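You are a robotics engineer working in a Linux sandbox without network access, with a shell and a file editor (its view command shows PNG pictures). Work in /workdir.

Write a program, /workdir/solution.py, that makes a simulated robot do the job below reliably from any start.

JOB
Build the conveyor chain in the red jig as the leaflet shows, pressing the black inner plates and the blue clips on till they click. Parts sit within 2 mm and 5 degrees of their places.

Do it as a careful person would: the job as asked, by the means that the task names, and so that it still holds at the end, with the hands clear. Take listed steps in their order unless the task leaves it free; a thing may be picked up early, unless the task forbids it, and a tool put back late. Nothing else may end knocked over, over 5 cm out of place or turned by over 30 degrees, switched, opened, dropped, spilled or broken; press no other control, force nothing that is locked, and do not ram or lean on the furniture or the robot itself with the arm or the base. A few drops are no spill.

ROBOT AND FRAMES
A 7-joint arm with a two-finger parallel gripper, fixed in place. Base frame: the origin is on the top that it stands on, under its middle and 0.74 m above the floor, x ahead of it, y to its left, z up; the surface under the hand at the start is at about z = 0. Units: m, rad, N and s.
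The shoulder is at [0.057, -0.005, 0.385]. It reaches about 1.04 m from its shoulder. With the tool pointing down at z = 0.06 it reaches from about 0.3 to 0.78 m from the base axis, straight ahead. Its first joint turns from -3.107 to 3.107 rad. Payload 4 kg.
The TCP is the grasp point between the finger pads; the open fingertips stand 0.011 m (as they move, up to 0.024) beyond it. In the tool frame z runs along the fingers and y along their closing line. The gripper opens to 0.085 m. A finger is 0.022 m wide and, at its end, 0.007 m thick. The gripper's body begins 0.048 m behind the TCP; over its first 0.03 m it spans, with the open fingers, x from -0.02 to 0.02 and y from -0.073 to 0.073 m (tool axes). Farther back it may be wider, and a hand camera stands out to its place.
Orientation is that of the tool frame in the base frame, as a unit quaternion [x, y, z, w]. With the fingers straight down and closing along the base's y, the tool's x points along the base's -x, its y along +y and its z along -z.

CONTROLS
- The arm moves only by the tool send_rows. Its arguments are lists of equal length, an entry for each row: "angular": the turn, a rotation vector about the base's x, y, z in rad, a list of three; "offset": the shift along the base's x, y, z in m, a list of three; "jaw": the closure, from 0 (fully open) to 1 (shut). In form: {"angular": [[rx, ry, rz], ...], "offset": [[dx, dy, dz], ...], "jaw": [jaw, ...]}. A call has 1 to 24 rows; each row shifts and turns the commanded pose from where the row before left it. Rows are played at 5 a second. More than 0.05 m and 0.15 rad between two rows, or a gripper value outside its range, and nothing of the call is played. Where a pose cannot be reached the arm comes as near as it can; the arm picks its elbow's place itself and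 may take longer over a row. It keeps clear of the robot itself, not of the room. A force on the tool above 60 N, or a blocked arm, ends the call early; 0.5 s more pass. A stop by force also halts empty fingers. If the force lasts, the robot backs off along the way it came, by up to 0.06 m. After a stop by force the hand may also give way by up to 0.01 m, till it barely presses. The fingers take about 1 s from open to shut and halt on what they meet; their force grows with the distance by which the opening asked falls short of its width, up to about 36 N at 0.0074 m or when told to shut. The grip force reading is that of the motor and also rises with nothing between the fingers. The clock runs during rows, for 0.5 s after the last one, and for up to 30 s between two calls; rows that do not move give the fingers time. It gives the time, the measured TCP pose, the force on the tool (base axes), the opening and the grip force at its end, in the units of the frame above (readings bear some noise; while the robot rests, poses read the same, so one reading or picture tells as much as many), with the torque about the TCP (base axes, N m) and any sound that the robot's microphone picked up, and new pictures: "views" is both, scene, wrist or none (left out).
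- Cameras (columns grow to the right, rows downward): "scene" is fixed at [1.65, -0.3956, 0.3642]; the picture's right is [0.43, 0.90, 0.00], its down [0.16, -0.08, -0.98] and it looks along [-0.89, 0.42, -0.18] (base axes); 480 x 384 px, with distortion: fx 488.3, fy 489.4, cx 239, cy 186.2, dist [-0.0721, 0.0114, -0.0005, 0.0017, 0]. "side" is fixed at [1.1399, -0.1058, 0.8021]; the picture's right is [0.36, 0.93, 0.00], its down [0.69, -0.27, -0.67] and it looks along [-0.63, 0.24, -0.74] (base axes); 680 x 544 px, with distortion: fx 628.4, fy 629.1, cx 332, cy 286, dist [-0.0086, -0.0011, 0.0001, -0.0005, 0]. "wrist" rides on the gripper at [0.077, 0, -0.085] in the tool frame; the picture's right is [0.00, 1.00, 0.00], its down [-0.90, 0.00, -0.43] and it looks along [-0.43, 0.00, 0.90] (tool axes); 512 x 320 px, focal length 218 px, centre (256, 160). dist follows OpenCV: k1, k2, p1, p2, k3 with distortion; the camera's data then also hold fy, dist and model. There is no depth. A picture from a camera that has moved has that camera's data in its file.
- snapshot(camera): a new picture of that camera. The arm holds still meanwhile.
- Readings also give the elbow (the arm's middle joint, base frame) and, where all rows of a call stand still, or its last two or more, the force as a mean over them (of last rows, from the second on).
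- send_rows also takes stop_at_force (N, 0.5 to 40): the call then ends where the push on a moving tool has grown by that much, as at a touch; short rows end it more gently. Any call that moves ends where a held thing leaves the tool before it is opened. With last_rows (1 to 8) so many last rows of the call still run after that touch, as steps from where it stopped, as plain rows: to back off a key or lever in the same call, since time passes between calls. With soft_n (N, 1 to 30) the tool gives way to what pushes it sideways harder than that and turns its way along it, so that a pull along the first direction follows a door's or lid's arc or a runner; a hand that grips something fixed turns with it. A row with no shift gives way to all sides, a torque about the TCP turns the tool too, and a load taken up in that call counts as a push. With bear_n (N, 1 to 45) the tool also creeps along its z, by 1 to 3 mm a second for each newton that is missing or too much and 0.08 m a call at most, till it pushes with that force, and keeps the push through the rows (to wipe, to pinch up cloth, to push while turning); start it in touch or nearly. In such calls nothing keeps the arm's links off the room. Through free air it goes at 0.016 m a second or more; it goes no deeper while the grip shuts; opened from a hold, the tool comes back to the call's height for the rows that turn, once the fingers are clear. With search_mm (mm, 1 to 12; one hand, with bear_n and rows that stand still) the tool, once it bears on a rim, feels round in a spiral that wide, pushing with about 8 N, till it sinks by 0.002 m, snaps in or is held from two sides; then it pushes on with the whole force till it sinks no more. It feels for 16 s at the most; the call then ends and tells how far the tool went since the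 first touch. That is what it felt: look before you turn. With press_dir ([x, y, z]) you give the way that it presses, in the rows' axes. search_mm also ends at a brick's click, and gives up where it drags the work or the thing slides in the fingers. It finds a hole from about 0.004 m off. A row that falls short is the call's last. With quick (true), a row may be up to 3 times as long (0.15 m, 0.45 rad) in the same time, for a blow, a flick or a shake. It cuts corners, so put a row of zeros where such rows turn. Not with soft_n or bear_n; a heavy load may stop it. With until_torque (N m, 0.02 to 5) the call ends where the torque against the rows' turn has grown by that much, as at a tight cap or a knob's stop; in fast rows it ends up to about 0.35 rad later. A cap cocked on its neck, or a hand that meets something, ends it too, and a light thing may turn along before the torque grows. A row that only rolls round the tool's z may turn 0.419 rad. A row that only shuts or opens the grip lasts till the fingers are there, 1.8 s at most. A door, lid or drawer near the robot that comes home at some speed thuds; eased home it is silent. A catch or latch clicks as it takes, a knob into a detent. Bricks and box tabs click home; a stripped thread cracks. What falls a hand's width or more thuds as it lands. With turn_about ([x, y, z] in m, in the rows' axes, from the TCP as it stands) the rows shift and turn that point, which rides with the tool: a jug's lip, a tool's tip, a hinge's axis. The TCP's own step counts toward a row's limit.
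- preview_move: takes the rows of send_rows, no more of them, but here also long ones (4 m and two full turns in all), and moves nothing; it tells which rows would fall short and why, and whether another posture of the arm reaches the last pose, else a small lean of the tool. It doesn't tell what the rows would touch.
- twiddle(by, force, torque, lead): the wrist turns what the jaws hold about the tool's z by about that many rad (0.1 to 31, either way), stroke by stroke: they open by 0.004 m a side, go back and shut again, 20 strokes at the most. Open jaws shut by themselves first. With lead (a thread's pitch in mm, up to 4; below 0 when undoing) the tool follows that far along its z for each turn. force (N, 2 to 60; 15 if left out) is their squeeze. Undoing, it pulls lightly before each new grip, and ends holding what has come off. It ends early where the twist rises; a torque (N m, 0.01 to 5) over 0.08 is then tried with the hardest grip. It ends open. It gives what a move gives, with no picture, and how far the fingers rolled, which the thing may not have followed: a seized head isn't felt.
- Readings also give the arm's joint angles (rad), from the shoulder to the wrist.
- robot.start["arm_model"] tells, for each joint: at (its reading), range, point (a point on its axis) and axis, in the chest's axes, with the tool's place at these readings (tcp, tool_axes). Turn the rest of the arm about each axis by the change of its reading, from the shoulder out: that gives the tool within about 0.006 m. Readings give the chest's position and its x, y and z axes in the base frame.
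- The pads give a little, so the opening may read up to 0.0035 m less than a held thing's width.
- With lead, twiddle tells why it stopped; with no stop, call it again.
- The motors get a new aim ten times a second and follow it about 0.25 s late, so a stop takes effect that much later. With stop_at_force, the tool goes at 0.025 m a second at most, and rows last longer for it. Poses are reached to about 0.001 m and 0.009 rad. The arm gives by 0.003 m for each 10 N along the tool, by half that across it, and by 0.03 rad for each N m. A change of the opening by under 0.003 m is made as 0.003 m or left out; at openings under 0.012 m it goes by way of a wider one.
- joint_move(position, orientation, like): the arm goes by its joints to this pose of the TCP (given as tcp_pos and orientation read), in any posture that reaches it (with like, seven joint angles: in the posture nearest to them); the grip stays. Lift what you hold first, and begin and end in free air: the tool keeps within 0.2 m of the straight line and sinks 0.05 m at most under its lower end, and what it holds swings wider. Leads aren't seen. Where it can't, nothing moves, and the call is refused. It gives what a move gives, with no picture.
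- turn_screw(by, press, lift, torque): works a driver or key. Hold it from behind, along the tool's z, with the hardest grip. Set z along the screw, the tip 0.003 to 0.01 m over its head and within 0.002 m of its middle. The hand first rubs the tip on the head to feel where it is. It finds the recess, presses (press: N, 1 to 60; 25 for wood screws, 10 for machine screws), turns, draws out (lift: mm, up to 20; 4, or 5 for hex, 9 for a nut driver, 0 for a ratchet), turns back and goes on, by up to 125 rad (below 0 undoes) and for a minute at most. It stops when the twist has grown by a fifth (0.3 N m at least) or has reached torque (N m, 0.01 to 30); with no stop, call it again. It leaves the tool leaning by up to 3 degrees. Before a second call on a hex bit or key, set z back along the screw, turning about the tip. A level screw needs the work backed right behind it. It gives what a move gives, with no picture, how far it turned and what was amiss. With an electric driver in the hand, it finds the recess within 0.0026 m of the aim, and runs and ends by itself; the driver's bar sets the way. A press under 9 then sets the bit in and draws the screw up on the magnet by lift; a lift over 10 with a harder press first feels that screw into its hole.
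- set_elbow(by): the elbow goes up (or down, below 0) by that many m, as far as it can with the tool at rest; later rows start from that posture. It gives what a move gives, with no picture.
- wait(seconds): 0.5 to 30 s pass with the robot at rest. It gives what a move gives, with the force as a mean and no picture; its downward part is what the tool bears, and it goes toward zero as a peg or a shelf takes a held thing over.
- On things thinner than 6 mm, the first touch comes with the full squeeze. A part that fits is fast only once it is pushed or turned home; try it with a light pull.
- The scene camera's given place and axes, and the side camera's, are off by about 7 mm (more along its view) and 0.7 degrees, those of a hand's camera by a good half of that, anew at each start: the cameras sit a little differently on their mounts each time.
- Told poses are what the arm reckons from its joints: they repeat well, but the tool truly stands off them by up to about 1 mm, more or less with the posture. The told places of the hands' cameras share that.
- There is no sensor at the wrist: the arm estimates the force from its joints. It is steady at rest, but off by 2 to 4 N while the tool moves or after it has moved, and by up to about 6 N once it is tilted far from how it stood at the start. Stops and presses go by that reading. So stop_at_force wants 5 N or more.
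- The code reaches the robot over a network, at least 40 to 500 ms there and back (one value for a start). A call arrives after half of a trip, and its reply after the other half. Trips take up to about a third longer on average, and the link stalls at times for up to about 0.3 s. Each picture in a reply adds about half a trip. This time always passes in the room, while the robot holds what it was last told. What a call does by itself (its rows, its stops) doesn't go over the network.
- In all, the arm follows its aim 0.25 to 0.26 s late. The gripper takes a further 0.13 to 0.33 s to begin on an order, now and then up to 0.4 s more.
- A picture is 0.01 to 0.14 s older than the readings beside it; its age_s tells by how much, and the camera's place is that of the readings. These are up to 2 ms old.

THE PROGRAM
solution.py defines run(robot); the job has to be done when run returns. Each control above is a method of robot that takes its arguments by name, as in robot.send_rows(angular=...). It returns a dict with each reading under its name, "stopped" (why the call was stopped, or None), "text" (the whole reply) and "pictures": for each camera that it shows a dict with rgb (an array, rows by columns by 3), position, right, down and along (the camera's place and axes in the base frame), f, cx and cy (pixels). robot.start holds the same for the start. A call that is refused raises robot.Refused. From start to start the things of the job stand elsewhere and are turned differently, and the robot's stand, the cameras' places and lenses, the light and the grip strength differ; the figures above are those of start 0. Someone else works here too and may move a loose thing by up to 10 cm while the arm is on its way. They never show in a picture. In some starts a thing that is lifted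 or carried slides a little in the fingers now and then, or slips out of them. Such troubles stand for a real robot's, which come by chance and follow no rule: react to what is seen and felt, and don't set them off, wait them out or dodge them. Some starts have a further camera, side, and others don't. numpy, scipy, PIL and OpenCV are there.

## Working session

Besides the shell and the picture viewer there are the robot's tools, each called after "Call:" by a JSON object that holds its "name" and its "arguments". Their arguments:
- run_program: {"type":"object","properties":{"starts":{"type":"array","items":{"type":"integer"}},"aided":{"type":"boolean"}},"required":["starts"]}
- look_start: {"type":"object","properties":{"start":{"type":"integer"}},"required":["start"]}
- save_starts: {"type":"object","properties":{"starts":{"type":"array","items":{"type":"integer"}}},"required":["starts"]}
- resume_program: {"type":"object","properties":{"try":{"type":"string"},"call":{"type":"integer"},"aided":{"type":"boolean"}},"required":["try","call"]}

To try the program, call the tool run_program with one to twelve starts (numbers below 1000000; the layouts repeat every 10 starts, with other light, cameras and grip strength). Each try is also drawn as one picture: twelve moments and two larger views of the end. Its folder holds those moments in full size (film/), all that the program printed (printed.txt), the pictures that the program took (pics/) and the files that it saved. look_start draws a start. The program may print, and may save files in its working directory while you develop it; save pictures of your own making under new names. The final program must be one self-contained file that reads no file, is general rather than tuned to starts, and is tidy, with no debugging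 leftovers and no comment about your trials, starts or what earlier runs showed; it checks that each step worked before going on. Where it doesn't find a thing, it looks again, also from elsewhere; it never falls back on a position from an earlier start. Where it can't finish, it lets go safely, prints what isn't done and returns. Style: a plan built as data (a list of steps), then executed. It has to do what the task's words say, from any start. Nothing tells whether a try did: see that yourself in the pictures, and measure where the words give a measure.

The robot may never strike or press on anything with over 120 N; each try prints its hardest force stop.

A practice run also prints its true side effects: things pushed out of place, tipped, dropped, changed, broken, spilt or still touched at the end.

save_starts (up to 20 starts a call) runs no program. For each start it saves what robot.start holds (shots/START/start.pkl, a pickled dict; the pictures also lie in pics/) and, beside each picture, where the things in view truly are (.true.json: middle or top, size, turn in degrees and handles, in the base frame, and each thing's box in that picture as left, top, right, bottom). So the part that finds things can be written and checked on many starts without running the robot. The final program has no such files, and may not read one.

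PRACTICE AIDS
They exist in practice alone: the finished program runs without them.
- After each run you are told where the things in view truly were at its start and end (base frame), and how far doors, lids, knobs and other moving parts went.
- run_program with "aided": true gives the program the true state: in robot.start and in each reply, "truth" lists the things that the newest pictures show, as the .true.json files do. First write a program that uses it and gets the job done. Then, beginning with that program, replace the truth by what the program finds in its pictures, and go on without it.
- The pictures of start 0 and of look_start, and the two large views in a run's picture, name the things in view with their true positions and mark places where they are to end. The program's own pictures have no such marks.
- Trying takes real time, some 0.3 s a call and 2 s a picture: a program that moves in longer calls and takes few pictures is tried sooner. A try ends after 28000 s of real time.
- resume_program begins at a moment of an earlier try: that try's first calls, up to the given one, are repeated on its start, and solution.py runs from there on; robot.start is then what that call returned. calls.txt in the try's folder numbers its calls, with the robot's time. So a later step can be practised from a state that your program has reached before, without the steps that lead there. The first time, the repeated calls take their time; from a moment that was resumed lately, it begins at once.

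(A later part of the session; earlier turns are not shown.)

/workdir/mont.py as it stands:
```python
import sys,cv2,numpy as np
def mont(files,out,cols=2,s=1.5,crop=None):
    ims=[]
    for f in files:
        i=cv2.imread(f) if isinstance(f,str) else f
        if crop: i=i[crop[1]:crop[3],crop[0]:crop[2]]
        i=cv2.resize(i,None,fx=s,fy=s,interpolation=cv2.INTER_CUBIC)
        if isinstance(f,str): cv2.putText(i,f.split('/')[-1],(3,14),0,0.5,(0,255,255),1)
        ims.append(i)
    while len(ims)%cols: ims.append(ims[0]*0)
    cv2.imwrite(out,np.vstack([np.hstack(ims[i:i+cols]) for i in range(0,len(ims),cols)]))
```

```bash
cd /workdir && cat src/e_bench.py
```

```text
# ---------------------------------------------------------------------------- the bench

TABLE = Box((-2, 2), (-2, 2), (-1, 0))
LITTER = Box((-2, 2), (-2, 2), (-1, 0.043))     # the table with whatever stands on it
CARRY_HEIGHT = 0.068                            # of the underside of a part that is on its way


def raised(pose, z):
    return shift(z=np.maximum(z - pose[..., 2, 3], 0.0)) @ pose


class Bench:
    """What is known of the bench, and the moves through free air that build and use this knowledge."""

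    def __init__(self, robot):
        self.arm = Arm(robot)
        self.mount = np.eye(4)      # the camera's true pose, from its told pose
        self.green = self.jig = self.board = None
        self.walls = [Box((-2, 2), (-2, 2), (0, 0.28))]     # until the leaflet is known: stay above it
        self.screens = list(STAND)
        self.parts = []             # those that still lie about
        self.held = None            # the part in the fingers, with its pose in the tool frame

    def jig_box(self, top=CHAIN_TOP, half_width=0.03):
        return Box((-0.155, 0.155), (-half_width, half_width), (0, top), self.jig)

    def board_box(self, top=BOARD_TOP):
        return Box((-BOARD_HALF, BOARD_HALF), (-BOARD_HALF, BOARD_HALF), (0, top), self.board)

    def beside_jig(self, along, across=0.0):
        return place_of(self.jig @ shift(along, across))

    def room(self, poses):
        """How far the hand and what it holds stay from everything, on a move through free air."""
        balls = list(hand_balls(self.arm.gap)) + ([self.held.balls] if self.held else [])
        boxes = STAND + self.walls + [LITTER] + ([] if self.jig is None else [self.jig_box()])
        return clearance(poses, np.concatenate(balls), boxes)

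    def route(self, goal):
        """The lowest free path to a pose, or None."""
        start = self.arm.aim
        margin = min(0.012, self.room(np.array([start, goal])).min() - 0.002)
        for z in (0.0, 0.11, 0.14, 0.18, 0.24, 0.32, 0.38):
            leave, arrive = raised(start, z), raised(goal, z)
            direct = line(leave, arrive)
            middle = direct[len(direct) // 2]
            for push in (0.0, 0.08, -0.08, 0.16):
                via = shift(push * np.cos(bearing(middle)), push * np.sin(bearing(middle))) @ middle
                path = lines([start, leave, via, arrive, goal])
                if self.room(path).min() > margin and np.isfinite(postures(path)[1]).all():
                    return path
        return None

    def go(self, poses, cost):
        """Goes to the cheapest of some poses that can be reached, and tells which it is."""
        for index in np.argsort(cost)[:min(12, np.isfinite(cost).sum())]:
            path = self.route(poses[index])
            if path is not None:
                self.arm.follow(path, rest=2)
                return index
        raise Failure("there is no free way for the hand")

    def look(self):
        """A new picture from where the hand is."""
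        picture = self.arm.robot.snapshot(camera="wrist")["pictures"]["wrist"]
        view = View(picture, self.arm.pose, self.arm.gap, self.green)
        view.pose = view.told @ self.mount
        view.screen(self.screens)
        if self.green is None:
            self.green = view.green
        return view

    def look_at(self, point, distance, yaw=None, pitch=0.3):
        """Looks at a point, with the hand set about as asked."""
        yaw = bearing(shift(*point)) if yaw is None else yaw
        yaws, pitches = grid(yaw + np.linspace(-np.pi, np.pi, 17)[1:], pitch + np.linspace(-1.0, 0.8, 13))
        poses = shift(*point) @ hand(yaws, pitches) @ shift(*-LENS - distance * GAZE)
        cost = postures(poses)[1] + (yaws - yaw) ** 2 + 4 * (pitches - pitch) ** 2
        self.go(poses, np.where(self.room(poses) > 0.015, cost, np.inf))
        return self.look()

    def sight_jig(self):
        """Rises, turns the camera outward and looks round until it has the jig."""
        arm = self.arm
        arm.move(raised(arm.aim, 0.40))
        high = flat(*SHOULDER[:2], bearing(arm.aim)) @ shift(0.40, 0, 0.42)
        arm.swing(high @ hand(0, 0.3))
        for yaw, pitch in ((0, 0.3), (0.8, 0.6), (-0.8, 0.6), (0, -0.2), (1.4, 0.5), (-1.4, 0.5)):
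            arm.move(high @ hand(yaw, pitch), rest=2)
            jig = find_jig(self.look())
            if jig is not None:
                view = self.look_at(place_of(jig), 0.43)
                jig = find_jig(view)
            if jig is not None:
                self.jig = jig @ turn("z", np.pi * (np.cos(yaw_of(jig) - bearing(jig)) < 0))
                return view
        raise Failure("the jig is not to be seen")

    def calibrate_camera(self):
        """Looks closely at the empty jig from several sides, to learn its pose and the camera's."""
        self.walls = [Box((-1, 1), across, (0, 0.28), self.jig) for across in ((0.19, 1), (-1, -0.19))]
        views, fits = [], []
        for yaw, pitch in ((1.57, 0.45), (1.57, -0.15), (0, 0.1), (-1.57, -0.15), (-1.57, 0.45)):
            view = self.look_at(place_of(self.jig), 0.2, yaw_of(self.jig) + yaw, pitch)
            view.pose = view.told
            fit = fit_empty_jig(view, self.jig)
            if fit is not None:
                views.append(view)
                fits.append(fit)
        if len(views) < 3:
            raise Failure("the jig could not be measured")
        self.jig, self.mount = calibrate(views, fits, np.r_[JIG_EDGES, POCKET_EDGES][::4, :3])

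    def survey(self):
        """Finds the jig, the leaflet, the board and the parts."""
        views = [self.sight_jig()] + [self.look_at(self.beside_jig(along), 0.43) for along in (0.27, -0.27)]
        self.calibrate_camera()
        for view in views:
            view.pose = view.told @ self.mount
        card, self.board = find_card(views, self.jig), find_board(views)
        if card is None or self.board is None:
            raise Failure("the leaflet or the board with the plates is not to be seen")
        leaflet = Box((-0.22, 0.22), (-0.005, 0.31), (-0.2, 0.005), card @ CARD_SLOPE)
        self.walls = [leaflet, Box((-1, 1), (0.22, 1), (0, 0.6), card)]
        self.screens = STAND + [leaflet]
        for view in views:
            view.screen(self.screens)
            self.take_stock(view, PIN_LINK)

    def on_bench(self, points):
        near_jig = (np.abs(carry(inv(self.jig), points)[:, :2]) < (0.58, 0.4)).all(1)
        return near_jig & (self.jig_box().distance(points) > 0.005)

    def on_board(self, points):
        return self.board_box(top=0.1).distance(points) == 0

    def on_table(self, points):
        return self.on_bench(points) & ~self.on_board(points)

    def take_stock(self, view, wanted):
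        """Enters the parts that a picture shows, and strikes out those that have gone from their places."""
        loose = LOOSE_KINDS if wanted in LOOSE_KINDS else BOARD_KINDS
        found = [f for kind in loose for f in find_parts(view, kind, 0.0, "table", self.on_table)]
        found += [f for kind in BOARD_KINDS for f in find_parts(view, kind, RAIL_TOP, "ground", self.on_board)]
        seen = []
        for _, part in sorted(found, key=lambda f: -f[0]):
            if not any(other.box.hides(view.eye, view.eye + 2 * (part.centre - view.eye)) for other in seen):
                seen.append(part)

        def still_there(part):
            score, sight = match([view], part.kind.surroundings("ground"), part.pose)
            replaced = any(apart(part.pose, new.pose) < 0.02 for new in seen)
            return not replaced and (score > 0.15 or sight < 0.9)

        self.parts = [part for part in self.parts if still_there(part)] + seen
        return seen

    def search(self, kind, last_place=None):
        """Looks over the bench, from one place after another, until it knows of a part of a kind."""
        places = [] if last_place is None else [last_place]
        places += [place_of(self.board)] * (kind in BOARD_KINDS)
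        places += [self.beside_jig(along, across) for along in (0, 0.2, -0.2, 0.38, -0.38) for across in (-0.1, 0.1)]
        for place in places:
            if any(part.kind is kind for part in self.parts):
                return
            with suppress(Failure):
                self.take_stock(self.look_at(place, 0.28), kind)
        if not any(part.kind is kind for part in self.parts):
            raise Failure(f"no {kind.name} is to be seen")
```

```bash
cd /workdir && cat src/f_builder.py; cat tail_dev.py; cat devlog.py; cat dev.py
```

```text
# ---------------------------------------------------------------------------- the work

Grasp = namedtuple("Grasp", "cost part grip hold direct")     # hold: the tool's pose in the part's frame
PITCHES = np.arange(-0.8, 0.95, 0.1)
TOUCH = 8.0


def holds_of(grip, tips):
    """The poses of the tool in a part's frame that make a grip, by yaw and by pitch."""
    yaws = np.arange(0, 2 * np.pi, np.pi / 12) if grip.closing is None else grip.closing + np.array([0, np.pi])
    pad = 0.008
    centre = shift(grip.x, 0, tips + pad * np.cos(PITCHES) + 0.011 * np.abs(np.sin(PITCHES)))
    return centre @ hand(yaws[:, None], PITCHES) @ shift(z=pad - fingertip(grip.width))


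def hover(tool):
    """The pose from which the tool comes down along its own axis."""
    return tool @ shift(z=0.058 / tool[..., 2, 2])


def opening_for(grip):
    return min(grip.width + 0.018, OPEN)


class Builder(Bench):
    """The actions that make up the steps of the plan."""

    def __init__(self, robot):
        super().__init__(robot)
        self.grip = None

    # ------------------------------------------------------------------------ taking a part

    def seats(self, kind, along):
        """The poses, all alike, that a part may have in its place in the jig."""
        yaws = np.arange(0, 2 * np.pi, np.pi / 12 if kind is ROLLER else np.pi)
        return self.jig @ flat(along, 0, yaws, kind.seat)

    def work_cost(self, tools, gap):
        """What it costs to work at these poses of the tool, over the jig."""
        room = clearance(tools, np.concatenate(hand_balls(gap)), STAND + self.walls)
        return postures(tools)[1] + np.where(room > 0.012, 3 * ramp(room, 0.08, 0.012), np.inf)

    def neighbours(self, part=None):
        jig = [self.jig_box(top=STEEL_TOP), self.jig_box(half_width=0.0125)]
        return STAND + self.walls + jig + [other.box for other in self.parts if other is not part]

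    def plan_grasp(self, part, along):
        """The best way to take a part: if possible so that it can go straight into the jig."""
        kind, grasps = part.kind, []
        on_rails = part.pose[2, 3] > RAIL_TOP - 0.004
        for grip in kind.grips:
            holds = holds_of(grip, grip.tips if on_rails else max(grip.tips, 0.0))
            tools = part.pose @ holds
            above = hover(tools)
            track = np.stack([tools, (2 * tools + above) / 3, (tools + 2 * above) / 3, above, shift(z=0.012) @ tools])
            fingers, body = hand_balls(opening_for(grip))
            boxes = self.neighbours(part) + [self.board_box()]
            if grip.x:
                boxes.append(Box((-0.0075, 0.0075), (-0.0075, 0.0075), (0, kind.high), part.pose @ shift(-grip.x)))
            room = np.minimum(clearance(track, fingers, boxes), clearance(track, body, boxes + [TABLE]) - 0.004).min(0)
            cost = postures(tools)[1] + postures(above)[1] / 2 + 3 * PITCHES ** 2 + 1.5 * kind.grips.index(grip)
            cost += np.where(room > 0.002, 5 * ramp(room, 0.012, 0.002), np.inf)
            cost += 0.1 * np.abs(heading(tools) - heading(self.arm.aim))
            seating = self.work_cost(self.seats(kind, along)[:, None] @ holds[0], grip.width).min(0)
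            direct = grip.fits & (PITCHES > -0.45) & (PITCHES < 0.75) & np.isfinite(seating)
            cost += np.where(direct, seating, 8.0 if kind in LOOSE_KINDS else 25.0)
            best = np.unravel_index(cost.argmin(), cost.shape)
            grasps.append(Grasp(cost[best], part, grip, holds[best], direct[best[1]]))
        return min(grasps, key=lambda grasp: grasp.cost)

    def approach(self, kind, along):
        """Brings the open fingers over a part that a picture from there shows; gives the grasp."""
        seat, last_place = self.jig @ shift(along), None
        for _ in range(6):
            self.search(kind, last_place)
            grasps = [self.plan_grasp(part, along) for part in self.parts if part.kind is kind]
            grasp = min(grasps, key=lambda grasp: grasp.cost + 8 * apart(grasp.part.pose, seat))
            if not np.isfinite(grasp.cost):
                raise Failure(f"no {kind.name} lies where the fingers can take it")
            self.arm.opening = opening_for(grasp.grip)
            self.go(hover(grasp.part.pose @ grasp.hold)[None], np.zeros(1))
            self.parts.remove(grasp.part)
            last_place = place_of(grasp.part.pose)
            for part in self.take_stock(self.look(), kind):
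                if part.kind is kind and apart(part.pose, grasp.part.pose) < 0.006:
                    twist = yaw_of(part.pose) - yaw_of(grasp.part.pose)
                    left = 0.0 if kind is ROLLER else wrap(twist, np.pi)
                    if abs(left) < 0.2:
                        part.pose = part.pose @ turn("z", left - twist)
                        return grasp._replace(part=part)
        raise Failure(f"the {kind.name} is not where it was seen")

    def pick(self, kind, along):
        """Takes a part and lifts it. Tells whether it is held so that it can go into the jig."""
        arm = self.arm
        _, part, self.grip, hold, direct = self.approach(kind, along)
        tool = part.pose @ hold
        arm.move(tool @ shift(z=-0.045), rest=2)
        if arm.feel(tool, TOUCH) and arm.pose[2, 3] > tool[2, 3] + 0.003:
            raise Failure(f"the fingers met something over the {kind.name}")
        part_in_hand = inv(arm.pose) @ part.pose
        arm.set_fingers(0.0)
        if abs(arm.gap - self.grip.width) > 0.0025:
            raise Failure(f"the fingers did not close on the {kind.name}")
        self.parts.remove(part)
        part_in_hand[1, 3] = inv(hold)[1, 3]
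        self.held = Part(kind, part_in_hand)
        self.lift(CARRY_HEIGHT - part.pose[2, 3])
        return direct

    def lift(self, height):
        """Rises a little, then on straight up or, near an obstacle, back along the tool's axis."""
        arm = self.arm
        clear = shift(z=0.012) @ arm.aim
        ends = np.array([shift(z=height) @ arm.aim, clear @ shift(z=(height - 0.012) / clear[2, 2])])
        room = clearance(ends, np.concatenate(hand_balls(arm.gap)), STAND + self.walls)
        end = ends[0 if room[0] > min(room[1], 0.012) else 1]
        arm.follow(np.concatenate([line(arm.aim, clear, 0.004), line(clear, end, 0.015)]))

    def check_grip(self):
        if abs(self.arm.gap - self.grip.width) > 0.004:
            raise Failure(f"the {self.held.kind.name} has slipped out of the fingers")

    # ------------------------------------------------------------------------ setting a part down

    def let_go(self):
        arm = self.arm
        arm.set_fingers(arm.gap + 0.009)
        self.held = None
        self.lift(max(CARRY_HEIGHT + 0.025 - arm.aim[2, 3], 0.04))

    def put_aside(self):
        """Sets the held part down on a free spot beside the jig, where it is easy to take again."""
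        arm, held = self.arm, self.held
        along, across, yaw = grid(np.arange(-0.2, 0.21, 0.04), (-0.14, -0.11, -0.085, 0.085, 0.11, 0.14),
                                  np.arange(0, 2 * np.pi, np.pi / 4))
        places = self.jig @ flat(along, across, yaw)
        tools = places @ inv(held.pose)
        boxes = self.neighbours() + [self.board_box()]
        room = np.minimum(clearance(tools, np.concatenate(hand_balls(arm.gap + 0.009)), boxes),
                          clearance(places, np.array([(x, 0, 0.01, 0.015) for x in (-0.04, 0, 0.04)]), boxes))
        regrasp = postures(places @ hand(LENGTHWISE * np.array([[1], [-1]]), 0.0))[1].min(0)
        cost = postures(tools)[1] + regrasp + 4 * ramp(room, 0.04, 0.01) + 3 * apart(tools, arm.aim)
        index = self.go(shift(z=CARRY_HEIGHT) @ tools, np.where(room > 0.008, cost, np.inf))
        self.check_grip()
        if not arm.feel(shift(z=-0.008) @ tools[index], TOUCH) or arm.pose[2, 3] > tools[index, 2, 3] + 0.008:
            raise Failure(f"the {held.kind.name} did not come to stand on the table")
        self.parts.append(Part(held.kind, places[index]))
        self.let_go()

    def take_aim(self, along):
        """Holds the part beside its place and measures it and the jig in one picture. Gives its seat."""
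        held = self.held
        seats = self.seats(held.kind, along)
        x, y = grid((-0.04, 0.0, 0.04), (-0.065, 0.065))
        aside = carry(turn("z", yaw_of(self.jig)), np.c_[x, y, np.full(len(x), CARRY_HEIGHT - held.kind.seat)])
        tools = seats @ inv(held.pose)
        poses = shift(*aside.T) @ tools[:, None]
        eyes, centres = carry(poses, LENS[None])[..., 0, :], place_of(poses @ held.pose)
        behind = eyes + (centres - eyes) * eyes[..., 2:] / (eyes - centres)[..., 2:]
        clutter = np.min([box.distance(behind) for box in self.neighbours() + [self.board_box()]], axis=0)
        far_side = y * place_of(inv(self.jig) @ self.arm.aim)[1] < 0
        cost = self.work_cost(tools, self.arm.gap) + 0.3 * np.abs(heading(tools) - heading(self.arm.aim))
        cost = (cost[:, None] + self.work_cost(poses, self.arm.gap) + 2 * ramp(clutter, 0.04, 0.0)
                + 20 * tools[:, :3, 0] @ aside.T + 3 * far_side)
        index = self.go(poses.reshape(-1, 4, 4), cost.ravel()) // len(aside)
        self.check_grip()
        view = self.look()
        view.screen([], margin=0.002)
        turns = (0.015, 0.015, 0.02 * (held.kind is not ROLLER))
        pose, share = fit_edges(view, held.kind.edges, view.tool @ held.pose, (0.0015, 0.0015, 0.0006) + turns)
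        self.note("inhand", view=view, prior=view.tool @ held.pose, pose=pose, share=share, kind=held.kind.name)
        if share < 0.4:
            raise Failure(f"the {held.kind.name} cannot be made out in the fingers")
        held.pose = inv(view.tool) @ pose
        view.screen(self.screens + [Part(held.kind, pose).box, self.jig_box(half_width=0.0125)])
        jig, share = fit_edges(view, JIG_EDGES, self.jig, (0.0005, 0.0005, 0.0005, 0, 0, 0.002), (1.5, 1, 1))
        self.note("jig", d=offset(inv(self.jig) @ jig), share=share)
        return jig @ inv(self.jig) @ seats[index]

    def insert(self, seat):
        """Lets the held part down onto its seat by touch."""
        arm, kind = self.arm, self.held.kind
        tool = seat @ inv(self.held.pose)

        def height():
            return arm.pose[2, 3] - tool[2, 3]

        over = shift(z=CARRY_HEIGHT - kind.seat) @ tool
        arm.follow(np.concatenate([line(arm.aim, over, 0.02), line(over, shift(z=0.058 - kind.seat) @ tool)]), rest=2)
        self.check_grip()
        touched = arm.feel(shift(z=-0.004) @ tool, TOUCH)
        self.note("touch", touched=touched, miss=offset(inv(seat) @ arm.pose @ self.held.pose))
        self.check_grip()
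        if height() > 0.0015:
            arm.feel(shift(z=-0.004) @ tool, 1.5 * TOUCH)
            self.note("touch2", miss=offset(inv(seat) @ arm.pose @ self.held.pose))
        if height() > 0.0015:
            arm.feel_round(TOUCH, 0.003)
            self.note("search", miss=offset(inv(seat) @ arm.pose @ self.held.pose), text=arm.reply["text"][:300])
        self.check_grip()
        if height() > 0.002:
            raise Failure(f"the {kind.name} does not go down onto its seat")

    def note(self, tag, **values):
        pass

    def in_place(self, view, kind, along):
        pose, share = fit_edges(view, kind.edges, self.seats(kind, along)[0], (0.001, 0.001, 0.001, 0, 0, 0.02))
        self.note("placed", view=view, d=offset(inv(self.seats(kind, along)[0]) @ pose), share=share,
                  colour=match([view], kind.pattern[:1], pose))
        return True

    # ------------------------------------------------------------------------ the steps

    def fit(self, kind, along):
        """Puts a part in its place in the jig."""
        while self.held is None:
            if not self.pick(kind, along):
                self.put_aside()
        self.insert(self.take_aim(along))
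        self.let_go()
        if not self.in_place(self.look(), kind, along):
            raise Failure(f"the {kind.name} is not seen in its place")

    def press(self, kind, along):
        """Presses on the middle of a plate with the shut fingers, ever harder, until it snaps home."""
        arm = self.arm
        yaws = np.arange(0, 2 * np.pi, np.pi / 4)
        tools = self.jig @ shift(along, 0, kind.seat + kind.high + fingertip(0.0)) @ hand(yaws, 0.0)
        cost = self.work_cost(tools, 0.0) + np.linalg.norm(tools[:, :3, 0] - arm.aim[:3, 0], axis=1)
        tool = tools[self.go(shift(z=CARRY_HEIGHT - kind.seat) @ tools, cost)]
        arm.set_fingers(0.0)
        snaps = arm.snaps
        touched = arm.feel(shift(z=-0.005) @ tool, TOUCH)
        self.note("press touch", touched=touched, miss=offset(inv(tool) @ arm.pose))
        for _ in range(10):
            done = arm.snaps > snaps
            if arm.reply["ft_force"][2] > 49 or arm.pose[2, 3] < tool[2, 3] - 0.005:
                break
            arm.send(np.array([shift(z=-0.0035) @ arm.aim] * 2))
            self.note("press", force=arm.reply["ft_force"], miss=offset(inv(tool) @ arm.pose)[:3], heard=arm.reply.get("heard"))
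            if done:
                break
        self.lift(CARRY_HEIGHT + 0.025 - arm.aim[2, 3])
        if arm.snaps == snaps:
            raise Failure(f"the {kind.name} did not snap")

    def recover(self):
        """Gets the hand back into free air after a failure."""
        arm, lost = self.arm, None
        if self.held is not None and abs(arm.gap - self.grip.width) > 0.004:
            lost, self.held = Part(self.held.kind, arm.pose @ self.held.pose), None
        if self.held is None and arm.gap > 0.003:
            arm.set_fingers(arm.gap + 0.009)
        if arm.aim[2, 3] < CARRY_HEIGHT + 0.015:
            self.lift(max(CARRY_HEIGHT + 0.025 - arm.aim[2, 3], 0.02))
        if lost is not None:
            for pitch in (0.3, -0.2):
                view = self.look_at(place_of(lost.pose) * (1, 1, 0), 0.22, heading(arm.aim), pitch)
                seen = self.take_stock(view, lost.kind)
                self.note("lost", at=place_of(inv(self.jig) @ lost.pose), seen=[place_of(inv(self.jig) @ p.pose).round(3).tolist() for p in seen if p.kind is lost.kind])


# ---------------------------------------------------------------------------- the plan

Step = namedtuple("Step", "action kind along")
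PLAN = (
    [Step(Builder.fit, PIN_LINK, along) for along in (-0.05, 0.05)]
    + [Step(Builder.fit, BUSH_LINK, along) for along in (-0.1, 0.0, 0.1)]
    + [Step(Builder.fit, ROLLER, along) for along in (-0.125, -0.075, -0.025, 0.025, 0.075, 0.125)]
    + [Step(action, INNER_PLATE, along) for along in (-0.1, 0.0, 0.1) for action in (Builder.fit, Builder.press)]
    + [Step(Builder.fit, OUTER_PLATE, along) for along in (-0.05, 0.05)]
    + [Step(action, CLIP, along) for along in (-0.05, 0.05) for action in (Builder.fit, Builder.press)]
)


def describe(step):
    return f"{step.action.__name__} the {step.kind.name} at {1000 * step.along:+.0f} mm"


def carry_out(builder, step, attempts=3):
    for _ in range(attempts):
        try:
            return step.action(builder, step.kind, step.along)
        except Failure as failure:
            print(f"{describe(step)}: {failure}")
            with suppress(Failure):
                builder.recover()
    raise Failure("too many attempts have failed")


def run(robot):
    builder, to_do = Builder(robot), list(PLAN)
    try:
        builder.survey()
        while to_do:
            carry_out(builder, to_do[0])
            to_do.pop(0)
    except (Failure, robot.Refused) as failure:
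        print(f"Stopped: {failure}. Not done: {'; '.join(map(describe, to_do))}.")
    builder.arm.move(raised(builder.arm.aim, 0.2))


# ---- dev tail
__import__('sys').path.insert(0,'/workdir')
import devlog
run=devlog.instrument(globals())
"dev only: wraps the robot and logs every call"
import pickle,time,numpy as np,cv2
class Logged:
    def __init__(s,robot):
        s._r=robot;s.start=robot.start;s.Refused=robot.Refused;s.arm=None;s.t0=time.time();s.log=[];s._add('start',{},robot.start)
    def _add(s,name,kw,r):
        d={k:v for k,v in r.items() if k!='pictures'}
        if r.get('pictures') and 'wrist' in r['pictures']:
            p=dict(r['pictures']['wrist']);p['png']=cv2.imencode('.png',p.pop('rgb'))[1];d['wrist']=p
        s.log.append(dict(name=name,kw=kw,reply=d,aim=None if s.arm is None else s.arm.aim.copy(),clock=time.time()-s.t0))
    def __getattr__(s,name):
        f=getattr(s._r,name)
        def g(*a,**kw):
            r=f(*a,**kw);s._add(name,kw,r);return r
        return g
    def note(s,**kw): s.log.append(dict(name='note',**kw))
    def save(s):
        pickle.dump(s.log,open('log.pkl','wb'));print('real time %.0f s, calls %d'%(time.time()-s.t0,len(s.log)))
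def read(path):
    log=pickle.load(open(path+'/log.pkl','rb'))
    for e in log:
        p=e.get('reply',{}).get('wrist')
        if p: p['rgb']=cv2.imdecode(p['png'],1)
    return log
def instrument(G):
    "wraps run(): logs calls and notes to log.pkl, and a text trace to trace.txt"
    import traceback
    plain=G['run'];B=G['Builder'];init=B.__init__
    def fmt(v):
        if isinstance(v,np.ndarray) and v.ndim==1 and len(v) in(3,6): return str((v*1000).round(1).tolist())
        if isinstance(v,np.ndarray) and v.ndim==2: return '.'
        if isinstance(v,(float,np.floating)): return '%.2f'%v
        if isinstance(v,tuple): return '('+','.join(fmt(x) for x in v)+')'
        return str(v)
    def run(robot):
        robot=Logged(robot);T=open('trace.txt','w')
        def say(s,txt): T.write('%3d %5.0f %s\n'%(sum('reply' in e for e in robot.log)-1,s.arm.reply['t'],txt));T.flush()
        def ini(s,r): init(s,r);robot.arm=s.arm;robot.b=s
        def note(s,tag,**kw):
            v=kw.pop('view',None)
            if 'prior' in kw: kw['d']=G['offset'](np.linalg.inv(kw['prior'])@kw['pose'])
            robot.note(tag=tag,jig=s.jig,mount=s.mount,**kw);say(s,'   '+tag+' '+' '.join(k+'='+fmt(x) for k,x in kw.items() if k not in('prior','pose')))
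        B.__init__=ini;B.note=note
        def wrap(name,after=None):
            f=getattr(B,name)
            def g(s,*a,**kw):
                try: r=f(s,*a,**kw)
                except G['Failure'] as e: say(s,' !! %s: %s'%(name,e));raise
                if after: say(s,' '+after(s,r))
                return r
            setattr(B,name,g)
        q=lambda s:'q=%s ideal=%s'%(np.round(s.arm.reply['joint angles'],1).tolist(),G['postures'](s.arm.aim)[0].round(1).tolist())
        def st(s,r):
            robot.note(tag='survey',jig=s.jig,mount=s.mount,board=s.board,walls=[(w.half,w.into) for w in s.walls],parts=[(p.kind.name,p.pose) for p in s.parts])
            return 'survey '+' '.join(k.name[:4]+str(sum(p.kind is k for p in s.parts)) for k in G['LOOSE_KINDS']+G['BOARD_KINDS'])
        wrap('survey',st)
        wrap('approach',lambda s,g:'grasp at %s cost %.1f grip %d pitch %.1f direct %d %s'%(g.part.pose[:3,3].round(3).tolist(),g.cost,g.part.kind.grips.index(g.grip),np.arcsin(g.hold[2,0]),g.direct,q(s)))
        wrap('put_aside',lambda s,r:'put aside');wrap('recover')
        co=G['carry_out']
        def carry_out(b,step,**kw):
            say(b,G['describe'](step));return co(b,step,**kw)
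        G['carry_out']=carry_out
        import builtins
        def pr(*a): say(robot.b,' ## '+' '.join(map(str,a)));builtins.print(' '.join(map(str,a))[:160])
        G['print']=pr
        try: plain(robot)
        except Exception: traceback.print_exc(file=T);traceback.print_exc(limit=-2)
        finally: T.close();robot.save()
    return run
import sys,time,glob;sys.path.insert(0,'/workdir')
from core import *
from devlog import read
from mont import mont
np.set_printoptions(precision=3,suppress=True,linewidth=200)
def views_of(d):
    log=read(d);V=[];g=None;last=None
    for e in log:
        if 'reply' not in e: continue
        r=e['reply']
        if 'tcp_pos' in r: last=r
        if 'wrist' in r and e['name']!='start':
            T=shift(*last['tcp_pos']);T[:3,:3]=Rotation.from_quat(last['orientation']).as_matrix()
            v=View(r['wrist'],T,last['finger_gap'],g);v.screen(STAND);v.rgb=r['wrist']['rgb'];v.truth=r.get('truth');v.aim=e['aim'];V.append(v)
            if g is None: g=v.green
    return V
def dots(v,im,pose,P,col,s=1,r=0):
    for p in v.pixels(carry(inv(v.pose)@pose,P[:,:3])): cv2.circle(im,tuple(np.int32(np.clip((p+.5)*s-.5,-99,9999).round()).tolist()),r,col,-1)
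def bgr(v,s=1): return cv2.resize(v.rgb[...,::-1].copy(),None,fx=s,fy=s,interpolation=cv2.INTER_CUBIC)
NAME={'pin link':PIN_LINK,'bush link':BUSH_LINK,'nylon roller':ROLLER,'inner plate':INNER_PLATE,'outer plate':OUTER_PLATE,'push-on clip':CLIP}
class Run:
    "a logged run: .calls (with replies), .notes, .b (Builder as after the survey), .view(call)"
    def __init__(s,d):
        log=read(d);s.calls=[];s.notes=[];s.d=d
        for e in log:
            if 'reply' in e: s.calls.append(e)
            else: e['call']=len(s.calls)-1;s.notes.append(e)
        class R: start=s.calls[0]['reply']
        b=s.b=Builder(R);sv=[n for n in s.notes if n['tag']=='survey']
        s.pics=[i for i,e in enumerate(s.calls) if 'wrist' in e['reply'] and i]
        b.green=None;b.green=s.view(s.pics[0]).green
        if sv:
            n=sv[0];b.jig,b.mount,b.board=n['jig'],n['mount'],n['board'];b.walls=[]
            for h,i in n['walls']: w=Box((0,1),(0,1),(0,1));w.half,w.into=h,i;b.walls.append(w)
            b.screens=STAND+b.walls[:1];b.parts=[Part(KIND[k],p) for k,p in n['parts']]
    def state(s,i):
        while 'tcp_pos' not in s.calls[i]['reply']: i-=1
        s.b.arm.reply=s.calls[i]['reply'];s.b.arm.aim=s.b.arm.pose;return s.b.arm.pose
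    def view(s,i):
        while 'wrist' not in s.calls[i]['reply']: i+=1
        r=s.calls[i]['reply'];b=s.b;T=s.state(i)
        v=View(r['wrist'],T,b.arm.gap,b.green);v.pose=v.told@b.mount;v.screen(b.screens);v.rgb=r['wrist']['rgb'];v.truth=r.get('truth');v.call=i
        return v
KIND={k.name:k for k in LOOSE_KINDS+BOARD_KINDS}
def true_pose(t):
    k=NAME[t['name']];return flat(*t['centre'][:2],np.radians(t['yaw']),t['centre'][2]-k.high/2)
def label(im,t): cv2.putText(im,str(t),(3,14),0,.5,(0,255,255));return im
```

View /workdir/start0/pics/000_side.png

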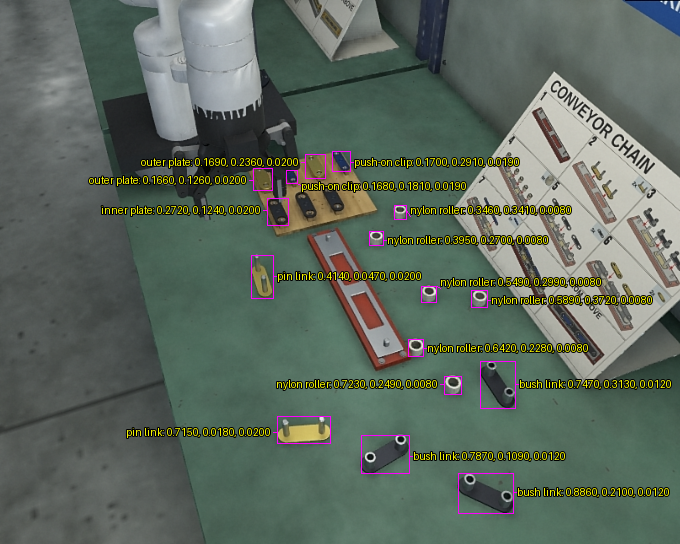

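```bash
cd /workdir && ls runs && ls runs/010_start0 && cat runs/010_start0/trace.txt | cut -c1-230 | head -120; nproc
```

```text
002_start8
003_start0
004_start0
005_start0
006_start0
007_start8
008_start15
008_start20
008_start21
008_start22
008_start23
008_start24
008_start26
008_start27
008_start29
008_start5
009_start0
010_start0
010_start1
010_start2
010_start3
010_start4
010_start5
010_start6
010_start7
010_start8
010_start9
calls.txt
film
film.png
log.pkl
pics
printed.txt
set.pkl
solution.py
trace.txt
 20    40  survey pin 2 bush3 roll6 inne3 oute2 clip2
 20    40 fit the pin link at -50 mm
 22    45  grasp at [0.414, 0.046, -0.0] cost 0.3 grip 0 pitch -0.1 direct 1 q=[0.1, 0.7, 0.1, 2.2, -0.7, 0.3, -1.0] ideal=[0.0, 0.7, -0.0, 2.2, -0.4, 0.2, -1.2]
 26    55  ## fit the pin link at -50 mm: stopped in row 9: the held thing left the tool; the commanded pose is now the measured one
 29    59    lost at=[-86.2, -138.0, 68.0] seen=[[-0.087, -0.132, -0.0]]
 31    61    lost at=[-86.2, -138.0, 68.0] seen=[[-0.088, -0.132, -0.0]]
 33    65  grasp at [0.412, 0.052, -0.0] cost 0.3 grip 0 pitch -0.1 direct 1 q=[0.1, 0.7, 0.2, 2.2, -0.8, 0.3, -0.9] ideal=[0.0, 0.7, -0.0, 2.2, -0.5, 0.2, -1.3]
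 40    81    inhand share=0.56 kind=pin link d=[0.5, -0.9, -0.3, 5.7, 2.1, 2.2]
 40    81    jig d=[-0.0, -0.1, -0.4, 0.0, 0.0, -0.1] share=0.96
 42    87    touch touched=True miss=[0.3, -0.2, 0.3, 0.2, -1.9, -3.7]
 45    91    placed d=[-0.0, -0.3, -0.2, 0.0, 0.0, -2.6] share=0.71 colour=(0.95,1.00)
 45    91 fit the pin link at +50 mm
 47    96  grasp at [0.715, 0.017, -0.001] cost 0.3 grip 0 pitch -0.0 direct 1 q=[0.1, 1.2, 0.1, 1.0, -0.1, 1.0, -0.2] ideal=[0.0, 1.2, -0.0, 1.0, -0.0, 1.0, -0.3]
 53   110    inhand share=0.74 kind=pin link d=[-0.0, 0.5, -0.5, -0.8, 0.1, -0.6]
 53   110    jig d=[-0.2, -0.1, -0.4, 0.0, 0.0, 0.1] share=0.96
 55   116    touch touched=True miss=[-0.1, 0.2, -0.3, 0.9, -0.4, 2.4]
 58   120    placed d=[0.1, 0.0, -0.4, -0.0, 0.0, 5.6] share=0.78 colour=(0.92,1.00)
 58   120 fit the bush link at -100 mm
 60   125  grasp at [0.787, 0.108, -0.0] cost 0.3 grip 0 pitch 0.1 direct 1 q=[0.1, 1.3, -0.1, 0.6, 0.1, 1.1, 0.0] ideal=[0.1, 1.3, 0.0, 0.6, -0.0, 1.1, 0.0]
 66   138    inhand share=0.64 kind=bush link d=[-0.2, 0.4, -0.1, 3.2, 4.3, -6.6]
 66   138    jig d=[0.0, 0.0, -0.5, 0.0, -0.0, -0.3] share=0.97
 68   144    touch touched=True miss=[0.3, 0.0, 1.0, -0.1, 0.1, 5.1]
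 71   148    placed d=[-0.2, -0.7, -0.7, -0.0, 0.0, 5.9] share=0.61 colour=(0.94,1.00)
 71   148 fit the bush link at +0 mm
 73   153  grasp at [0.747, 0.312, 0.0] cost 0.6 grip 0 pitch 0.3 direct 1 q=[0.2, 1.4, -0.6, 0.5, 0.3, 1.2, 1.2] ideal=[0.3, 1.4, 0.0, 0.5, -0.3, 1.2, 1.4]
 80   170    inhand share=0.86 kind=bush link d=[0.1, 0.4, -0.1, -1.2, -1.4, 0.0]
 80   170    jig d=[-0.0, -0.1, 0.0, 0.0, 0.0, -0.4] share=0.95
 82   176    touch touched=True miss=[0.2, 0.3, 0.4, -2.8, -0.6, -0.1]
 85   180    placed d=[0.0, 0.1, -0.4, 0.0, 0.0, 2.8] share=0.67 colour=(0.81,1.00)
 85   180 fit the bush link at +100 mm
 87   184  grasp at [0.887, 0.209, 0.0] cost 10.2 grip 1 pitch 0.4 direct 0 q=[0.3, 1.3, 0.2, 0.7, -0.0, 0.8, -0.4] ideal=[0.3, 1.3, -0.0, 0.7, 0.2, 0.8, -0.5]
 95   206  put aside
 97   210  grasp at [0.7, 0.073, 0.0] cost 0.2 grip 0 pitch -0.0 direct 1 q=[0.1, 1.1, 0.0, 1.0, -0.0, 1.0, -0.1] ideal=[0.1, 1.1, -0.0, 1.0, -0.0, 1.0, -0.1]
103   223    inhand share=0.73 kind=bush link d=[-0.2, 0.9, -0.0, -1.5, 2.0, -3.0]
103   223    jig d=[-0.1, -0.1, -0.6, 0.0, 0.0, 0.3] share=0.97
105   229    touch touched=True miss=[0.1, 0.0, 0.5, 3.6, 6.3, -0.9]
108   233    placed d=[-0.1, -0.4, -0.2, -0.0, -0.0, -3.6] share=0.61 colour=(0.96,1.00)
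108   233 fit the roller at -125 mm
110   237  grasp at [0.396, 0.269, -0.0] cost 0.1 grip 0 pitch -0.0 direct 1 q=[0.6, 0.8, -0.2, 1.9, 0.3, 0.4, 0.4] ideal=[0.7, 0.8, -0.0, 1.9, 0.0, 0.4, 0.6]
117   253    inhand share=0.67 kind=roller d=[-0.5, 0.5, -0.4, -9.2, 2.4, -0.0]
117   253    jig d=[0.1, -0.3, -0.1, 0.0, -0.0, 0.1] share=0.96
119   259    touch touched=True miss=[0.1, -0.0, 0.3, -0.7, -4.3, 1.9]
122   263    placed d=[-0.3, -0.0, -0.4, 0.0, 0.0, 0.0] share=0.72 colour=(0.62,1.00)
122   263 fit the roller at -75 mm
124   268  grasp at [0.55, 0.297, -0.0] cost 0.2 grip 0 pitch -0.0 direct 1 q=[0.6, 1.0, 0.2, 1.4, -0.2, 0.8, -0.5] ideal=[0.5, 1.0, -0.0, 1.4, 0.0, 0.8, -0.6]
130   280    inhand share=0.72 kind=roller d=[0.1, 0.2, -0.3, -3.6, 10.0, 0.0]
130   280    jig d=[-0.1, -0.2, -0.0, -0.0, -0.0, -0.4] share=0.95
132   286    touch touched=True miss=[0.1, 0.1, 0.0, 0.7, 0.1, -2.3]
135   290    placed d=[-0.3, -0.4, -0.0, 0.0, 0.0, -0.0] share=0.59 colour=(0.73,1.00)
135   290 fit the roller at -25 mm
137   294  grasp at [0.347, 0.34, -0.0] cost 0.2 grip 0 pitch -0.0 direct 1 q=[0.9, 0.8, 0.1, 1.9, -0.1, 0.5, -0.5] ideal=[0.9, 0.8, 0.0, 1.9, -0.0, 0.5, -0.6]
143   306    inhand share=0.59 kind=roller d=[0.6, 0.4, -0.5, -2.5, 2.0, 0.0]
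143   306    jig d=[-0.3, -0.3, -0.0, 0.0, 0.0, -0.1] share=0.94
145   311    touch touched=True miss=[-0.7, 0.3, 20.1, -1.7, 2.0, -4.6]
146   314    touch2 miss=[-0.3, 0.2, 0.5, -1.7, 2.0, -4.6]
149   318    placed d=[-0.1, 0.3, 0.4, -0.0, 0.0, -0.0] share=0.64 colour=(0.77,1.00)
149   318 fit the roller at +25 mm
151   321  grasp at [0.59, 0.371, -0.0] cost 0.1 grip 0 pitch -0.0 direct 1 q=[0.7, 1.1, 0.2, 1.0, -0.2, 1.0, -0.6] ideal=[0.6, 1.1, 0.0, 1.0, 0.0, 1.0, -0.7]
157   333    inhand share=0.65 kind=roller d=[-0.2, -0.6, -0.3, 4.9, 8.3, -0.0]
157   333    jig d=[-0.2, -0.1, -0.1, -0.0, -0.0, 0.3] share=0.95
159   339    touch touched=True miss=[-0.0, 0.2, 0.1, -0.7, -0.3, 0.4]
162   343    placed d=[0.4, 0.4, 0.3, 0.0, 0.0, -0.0] share=0.57 colour=(0.91,1.00)
162   343 fit the roller at +75 mm
164   347  grasp at [0.723, 0.248, -0.0] cost 0.1 grip 0 pitch -0.0 direct 1 q=[0.4, 1.3, 0.2, 0.5, -0.2, 1.3, -0.7] ideal=[0.4, 1.3, 0.0, 0.5, -0.0, 1.3, -0.7]
170   359    inhand share=0.79 kind=roller d=[-0.4, 0.1, -0.3, 5.1, 8.7, 0.0]
170   359    jig d=[0.0, 0.1, -0.3, -0.0, 0.0, -0.2] share=0.95
172   365    touch touched=True miss=[0.1, 0.9, 0.3, 2.5, -1.6, 3.9]
175   368    placed d=[0.6, 0.8, -0.3, 0.0, 0.0, 0.0] share=0.60 colour=(0.74,1.00)
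175   368 fit the roller at +125 mm
177   374  grasp at [0.642, 0.227, -0.0] cost 3.7 grip 0 pitch -0.0 direct 1 q=[0.3, 1.1, -0.2, 1.1, 0.3, 0.9, 0.8] ideal=[0.4, 1.1, -0.0, 1.1, 0.0, 0.9, 1.0]
182   385  ## fit the roller at +125 mm: stopped in row 6: the held thing left the tool; the commanded pose is now the measured one
184   387    lost at=[125.5, 48.3, 67.8] seen=[]
186   389    lost at=[125.5, 48.3, 67.8] seen=[]
207   427  !! approach: no roller is to be seen
207   427  ## fit the roller at +125 mm: no roller is to be seen
228   466  !! approach: no roller is to be seen
228   466  ## fit the roller at +125 mm: no roller is to be seen
228   466  ## Stopped: too many attempts have failed. Not done: fit the roller at +125 mm; fit the inner plate at -100 mm; press the inner plate at -100 mm; fit the inner plate at +0 mm; press the inner plate at +0 mm; fit the inn
2
```

```bash
cd /workdir && cat tmp/joints.py tmp/calls.py tmp/stats.py; grep -h "grasp at" runs/010_start8/trace.txt runs/010_start3/trace.txt | cut -c1-200; grep -l set_elbow runs/*/solution.py
```

```text
import sys;sys.path.insert(0,'/workdir')
from dev import *
import pickle
ims=[]
for d in sys.argv[1:]:
    L=[e['reply'] for e in pickle.load(open(d+'/log.pkl','rb')) if 'reply' in e and 'tcp_pos' in e['reply']]
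    q=np.array([r['joint angles'] for r in L]);t=np.array([r['t'] for r in L]);im=np.full((190,760,3),255,np.uint8)
    for y in range(-3,4): cv2.line(im,(0,95-30*y),(760,95-30*y),(200,200,200) if y else (0,0,0))
    for j,c in ((0,(0,0,0)),(2,(0,0,255)),(4,(255,0,0)),(5,(0,160,0))): cv2.polylines(im,[np.int32(np.c_[t*.95,95-30*q[:,j]])],False,c)
    cv2.putText(im,d[5:]+' q1 black q3 red q5 blue q6 green',(3,180),0,.45,(0,0,0));ims.append(im)
    E=np.array([r['elbow'] for r in L]);s=np.linspace(0,1,20)[:,None,None];P=SHOULDER*(1-s)+E*s
    D=np.linalg.norm(P[...,:2]-(-.052,.17),axis=-1).min(0);i=D.argmin();print(d[5:],'post dist %.3f'%D[i],q[i].round(2),E[i],'q4 %.2f..%.2f'%(q[:,3].min(),q[:,3].max()))
mont(ims,'tmp/a.png',2,1)
import sys;sys.path.insert(0,'/workdir')
from dev import *
L=[e for e in read(sys.argv[1]) if 'reply' in e]
for i in range(int(sys.argv[2]),min(int(sys.argv[3])+1,len(L))):
    e=L[i];r=e['reply'];kw=e['kw']
    if 'tcp_pos' not in r: print(i,e['name']);continue
    print(i,e['name'],'rows',len(kw.get('jaw',[])),'d',np.round(np.sum(kw.get('offset',[[0,0,0]]),0),4),{k:v for k,v in kw.items() if k not in('jaw','offset','angular','views')},'t',r['t'],r['tcp_pos'],'F',r['ft_force'],'gap',r['finger_gap'],r['gripper_force'],'q',np.round(r['joint angles'],1) if len(sys.argv)>4 else '',r['stopped'] or '',r.get('heard') or '',r['text'].split('\n')[-1][:230] if 'search_mm' in kw else '')
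import sys;sys.path.insert(0,'/workdir')
from dev import *
import collections,pickle
S=collections.defaultdict(list)
for d in sorted(sum([glob.glob(a) for a in sys.argv[1:]],[])):
    log=pickle.load(open(d+'/log.pkl','rb'));k=None;c=-1;tool=None
    for e in log:
        if 'reply' in e:
            c+=1
            if 'tcp_pos' in e['reply']: tool=Rotation.from_quat(e['reply']['orientation']).as_matrix()
            continue
        t=e['tag']
        if t=='inhand':
            k=e['kind'];w=tool.T@(e['pose'][:3,3]-e['prior'][:3,3])*1000;S[k,'inhand toolxyz,share'].append([*w,e['share']]);R=e['pose'][:3,:3].T@tool
            if np.abs(w).max()>2 or e['share']<.42: print(d[5:],c,k,'inhand',w.round(1),(e['d'][3:]*1000).round(0),round(e['share'],2))
        if t=='jig':
            S['all','jig'].append([*e['d'][:3]*1000,e['share']])
            if e['share']<.6: print(d[5:],c,k,'jig share',round(e['share'],2))
        if t=='touch': S[k,'touch z'].append([e['miss'][2]*1000]);last=e['miss']
        if t in('touch2','search'): print(d[5:],c,k,t,(last[:3]*1000).round(1),'->',(e['miss'][:3]*1000).round(1));last=e['miss']
        if t=='placed': S[k,'placed xyz,share,colour'].append([*e['d'][:3]*1000,e['share'],e['colour'][0]])
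        if t=='press touch': S[k,'press touch z'].append([-e['miss'][2]*1000])
        if t=='press' and e['heard']: S[k,'snap F,z'].append([e['force'][2],-e['miss'][2]*1000])
for k in sorted(S): print(k,len(S[k]),np.percentile(S[k],[0,50,100],axis=0).T.round(2 if 'share' in k[1] else 1).tolist())
 22    44  grasp at [0.648, 0.213, -0.001] cost 0.2 grip 0 pitch -0.1 direct 1 q=[0.5, 1.2, 0.4, 0.9, -0.5, 1.2, -0.1] ideal=[0.3, 1.2, -0.0, 0.9, -0.0, 1.1, -0.3]
 35    74  grasp at [0.763, 0.266, -0.0] cost 0.5 grip 0 pitch 0.2 direct 1 q=[0.6, 1.4, 0.7, 0.5, -0.5, 1.2, -0.9] ideal=[0.4, 1.4, 0.0, 0.5, 0.2, 1.2, -1.1]
 49   106  grasp at [0.447, 0.352, -0.0] cost 1.2 grip 0 pitch -0.3 direct 1 q=[0.9, 1.1, 0.2, 1.1, -0.0, 1.2, 0.4] ideal=[0.8, 1.1, -0.0, 1.1, 0.1, 1.2, 0.3]
 62   132  grasp at [0.401, 0.159, 0.0] cost 0.7 grip 0 pitch -0.0 direct 1 q=[0.4, 0.7, 0.0, 2.1, -0.0, 0.3, 0.6] ideal=[0.4, 0.7, -0.0, 2.1, -0.0, 0.3, 0.6]
 75   158  grasp at [0.656, 0.357, -0.0] cost 0.3 grip 0 pitch -0.0 direct 1 q=[0.6, 1.3, 0.4, 0.7, -0.4, 1.2, -0.5] ideal=[0.5, 1.3, -0.0, 0.7, 0.0, 1.2, -0.7]
 88   187  grasp at [0.234, 0.331, -0.0] cost 0.5 grip 0 pitch -0.3 direct 1 q=[0.9, 0.8, 0.0, 1.9, -0.4, 0.7, -0.4] ideal=[0.9, 0.8, 0.0, 1.9, -0.3, 0.7, -0.5]
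103   218  grasp at [0.287, 0.092, -0.0] cost 0.4 grip 0 pitch -0.3 direct 1 q=[0.4, 0.8, 0.1, 2.2, -0.2, 0.5, 0.1] ideal=[0.3, 0.8, 0.0, 2.2, -0.0, 0.5, -0.0]
117   244  grasp at [0.204, 0.438, -0.0] cost 0.0 grip 0 pitch -0.0 direct 1 q=[1.3, 0.8, 0.1, 1.8, -0.1, 0.5, -0.3] ideal=[1.3, 0.8, 0.0, 1.8, -0.0, 0.5, -0.4]
132   277  grasp at [0.565, 0.315, -0.0] cost 0.1 grip 0 pitch -0.0 direct 1 q=[0.7, 1.0, 0.3, 1.3, -0.3, 0.9, -0.6] ideal=[0.6, 1.0, -0.0, 1.3, 0.0, 0.8, -0.8]
145   302  grasp at [0.471, 0.023, -0.0] cost 0.0 grip 0 pitch -0.0 direct 1 q=[0.2, 0.8, 0.1, 2.0, -0.3, 0.4, -0.2] ideal=[0.1, 0.8, -0.0, 2.0, -0.0, 0.4, -0.4]
160   333  grasp at [0.131, 0.064, -0.0] cost 5.5 grip 0 pitch 0.7 direct 1 q=[-0.3, 1.3, -1.0, 2.2, 0.8, 1.1, 2.0] ideal=[-0.2, 1.1, -0.7, 2.2, 0.6, 0.9, 2.3]
173   362  grasp at [0.105, 0.34, 0.018] cost 1.2 grip 0 pitch -0.2 direct 1 q=[1.6, 0.8, 0.5, 2.2, -1.1, 0.6, -0.3] ideal=[1.2, 0.7, -0.0, 2.2, -0.5, 0.4, -0.8]
193   398  grasp at [0.104, 0.285, 0.018] cost 1.8 grip 1 pitch -0.2 direct 1 q=[1.7, 0.8, 0.4, 2.2, -0.5, 0.5, 0.6] ideal=[1.4, 0.7, -0.0, 2.1, 0.0, 0.5, 0.1]
215   444  grasp at [0.102, 0.23, 0.018] cost 2.3 grip 1 pitch -0.4 direct 1 q=[1.9, 0.8, 0.5, 2.1, -0.4, 0.7, 0.6] ideal=[1.5, 0.8, 0.0, 2.1, 0.1, 0.7, 0.1]
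237   488  grasp at [-0.003, 0.344, 0.017] cost 1.4 grip 0 pitch -0.3 direct 1 q=[1.8, 0.8, 0.6, 2.2, -1.3, 0.7, -0.2] ideal=[1.4, 0.7, -0.0, 2.2, -0.9, 0.4, -0.6]
252   520  grasp at [-0.005, 0.233, 0.018] cost 5.7 grip 1 pitch -0.4 direct 1 q=[2.0, 0.8, 0.3, 2.1, -0.4, 0.7, 0.2] ideal=[1.5, 0.8, -0.3, 2.1, 0.2, 0.7, -0.4]
 22    48  grasp at [0.589, 0.325, -0.0] cost 0.2 grip 0 pitch -0.0 direct 1 q=[0.7, 1.1, 0.4, 1.2, -0.5, 1.0, -0.5] ideal=[0.5, 1.1, -0.0, 1.2, 0.0, 0.9, -0.8]
 35    78  grasp at [0.675, 0.146, -0.0] cost 0.2 grip 0 pitch -0.0 direct 1 q=[0.4, 1.1, 0.4, 1.1, -0.4, 1.0, -0.1] ideal=[0.2, 1.1, -0.0, 1.1, -0.0, 1.0, -0.3]
 48   107  grasp at [0.413, 0.355, 0.0] cost 0.2 grip 0 pitch -0.1 direct 1 q=[0.8, 0.9, -0.1, 1.6, 0.3, 0.7, 1.0] ideal=[0.9, 0.9, 0.0, 1.6, 0.2, 0.7, 1.1]
 63   144  grasp at [0.75, 0.137, 0.0] cost 0.3 grip 0 pitch -0.0 direct 1 q=[0.2, 1.3, 0.2, 0.6, -0.2, 1.3, 0.8] ideal=[0.2, 1.3, -0.0, 0.6, -0.0, 1.2, 0.7]
 76   175  grasp at [0.746, 0.046, 0.0] cost 0.2 grip 0 pitch -0.0 direct 1 q=[0.1, 1.2, 0.1, 0.7, -0.1, 1.2, 1.1] ideal=[0.1, 1.3, -0.0, 0.7, -0.0, 1.2, 1.0]
 90   206  grasp at [0.324, 0.304, -0.0] cost 0.1 grip 0 pitch -0.1 direct 1 q=[1.0, 0.8, 0.1, 1.9, -0.0, 0.5, 0.7] ideal=[0.9, 0.8, -0.0, 1.9, 0.1, 0.5, 0.5]
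105   241  grasp at [0.435, 0.288, 0.0] cost 0.7 grip 0 pitch -0.0 direct 1 q=[0.7, 0.8, 0.0, 1.8, -0.0, 0.5, 1.0] ideal=[0.7, 0.8, -0.0, 1.8, 0.0, 0.5, 1.0]
118   271  grasp at [0.503, 0.304, -0.0] cost 0.2 grip 0 pitch -0.0 direct 1 q=[0.7, 0.9, 0.2, 1.5, -0.3, 0.7, 0.5] ideal=[0.6, 0.9, 0.0, 1.5, 0.0, 0.7, 0.3]
131   300  grasp at [0.697, 0.264, -0.0] cost 0.1 grip 0 pitch -0.0 direct 1 q=[0.6, 1.3, 0.6, 0.7, -0.6, 1.2, -0.5] ideal=[0.4, 1.3, 0.0, 0.7, -0.0, 1.2, -0.7]
144   329  grasp at [0.794, 0.255, -0.0] cost 0.2 grip 0 pitch 0.2 direct 1 q=[0.5, 1.3, 0.5, 0.6, -0.5, 1.1, -0.3] ideal=[0.4, 1.3, 0.0, 0.6, 0.1, 1.1, -0.4]
157   358  grasp at [0.257, 0.039, -0.0] cost 0.6 grip 0 pitch -0.4 direct 1 q=[0.4, 0.8, 0.3, 2.2, -0.3, 0.6, 0.4] ideal=[0.2, 0.8, 0.0, 2.2, -0.0, 0.6, 0.0]
172   394  grasp at [0.153, 0.333, 0.018] cost 1.1 grip 0 pitch -0.2 direct 1 q=[1.2, 0.7, 0.2, 2.2, -0.8, 0.4, -0.6] ideal=[1.1, 0.7, -0.0, 2.2, -0.6, 0.4, -0.8]
193   434  grasp at [0.14, 0.28, 0.018] cost 1.5 grip 0 pitch -0.4 direct 1 q=[0.8, 0.7, 0.0, 2.2, -0.8, 0.5, -0.3] ideal=[0.8, 0.7, -0.0, 2.2, -0.8, 0.5, -0.3]
```

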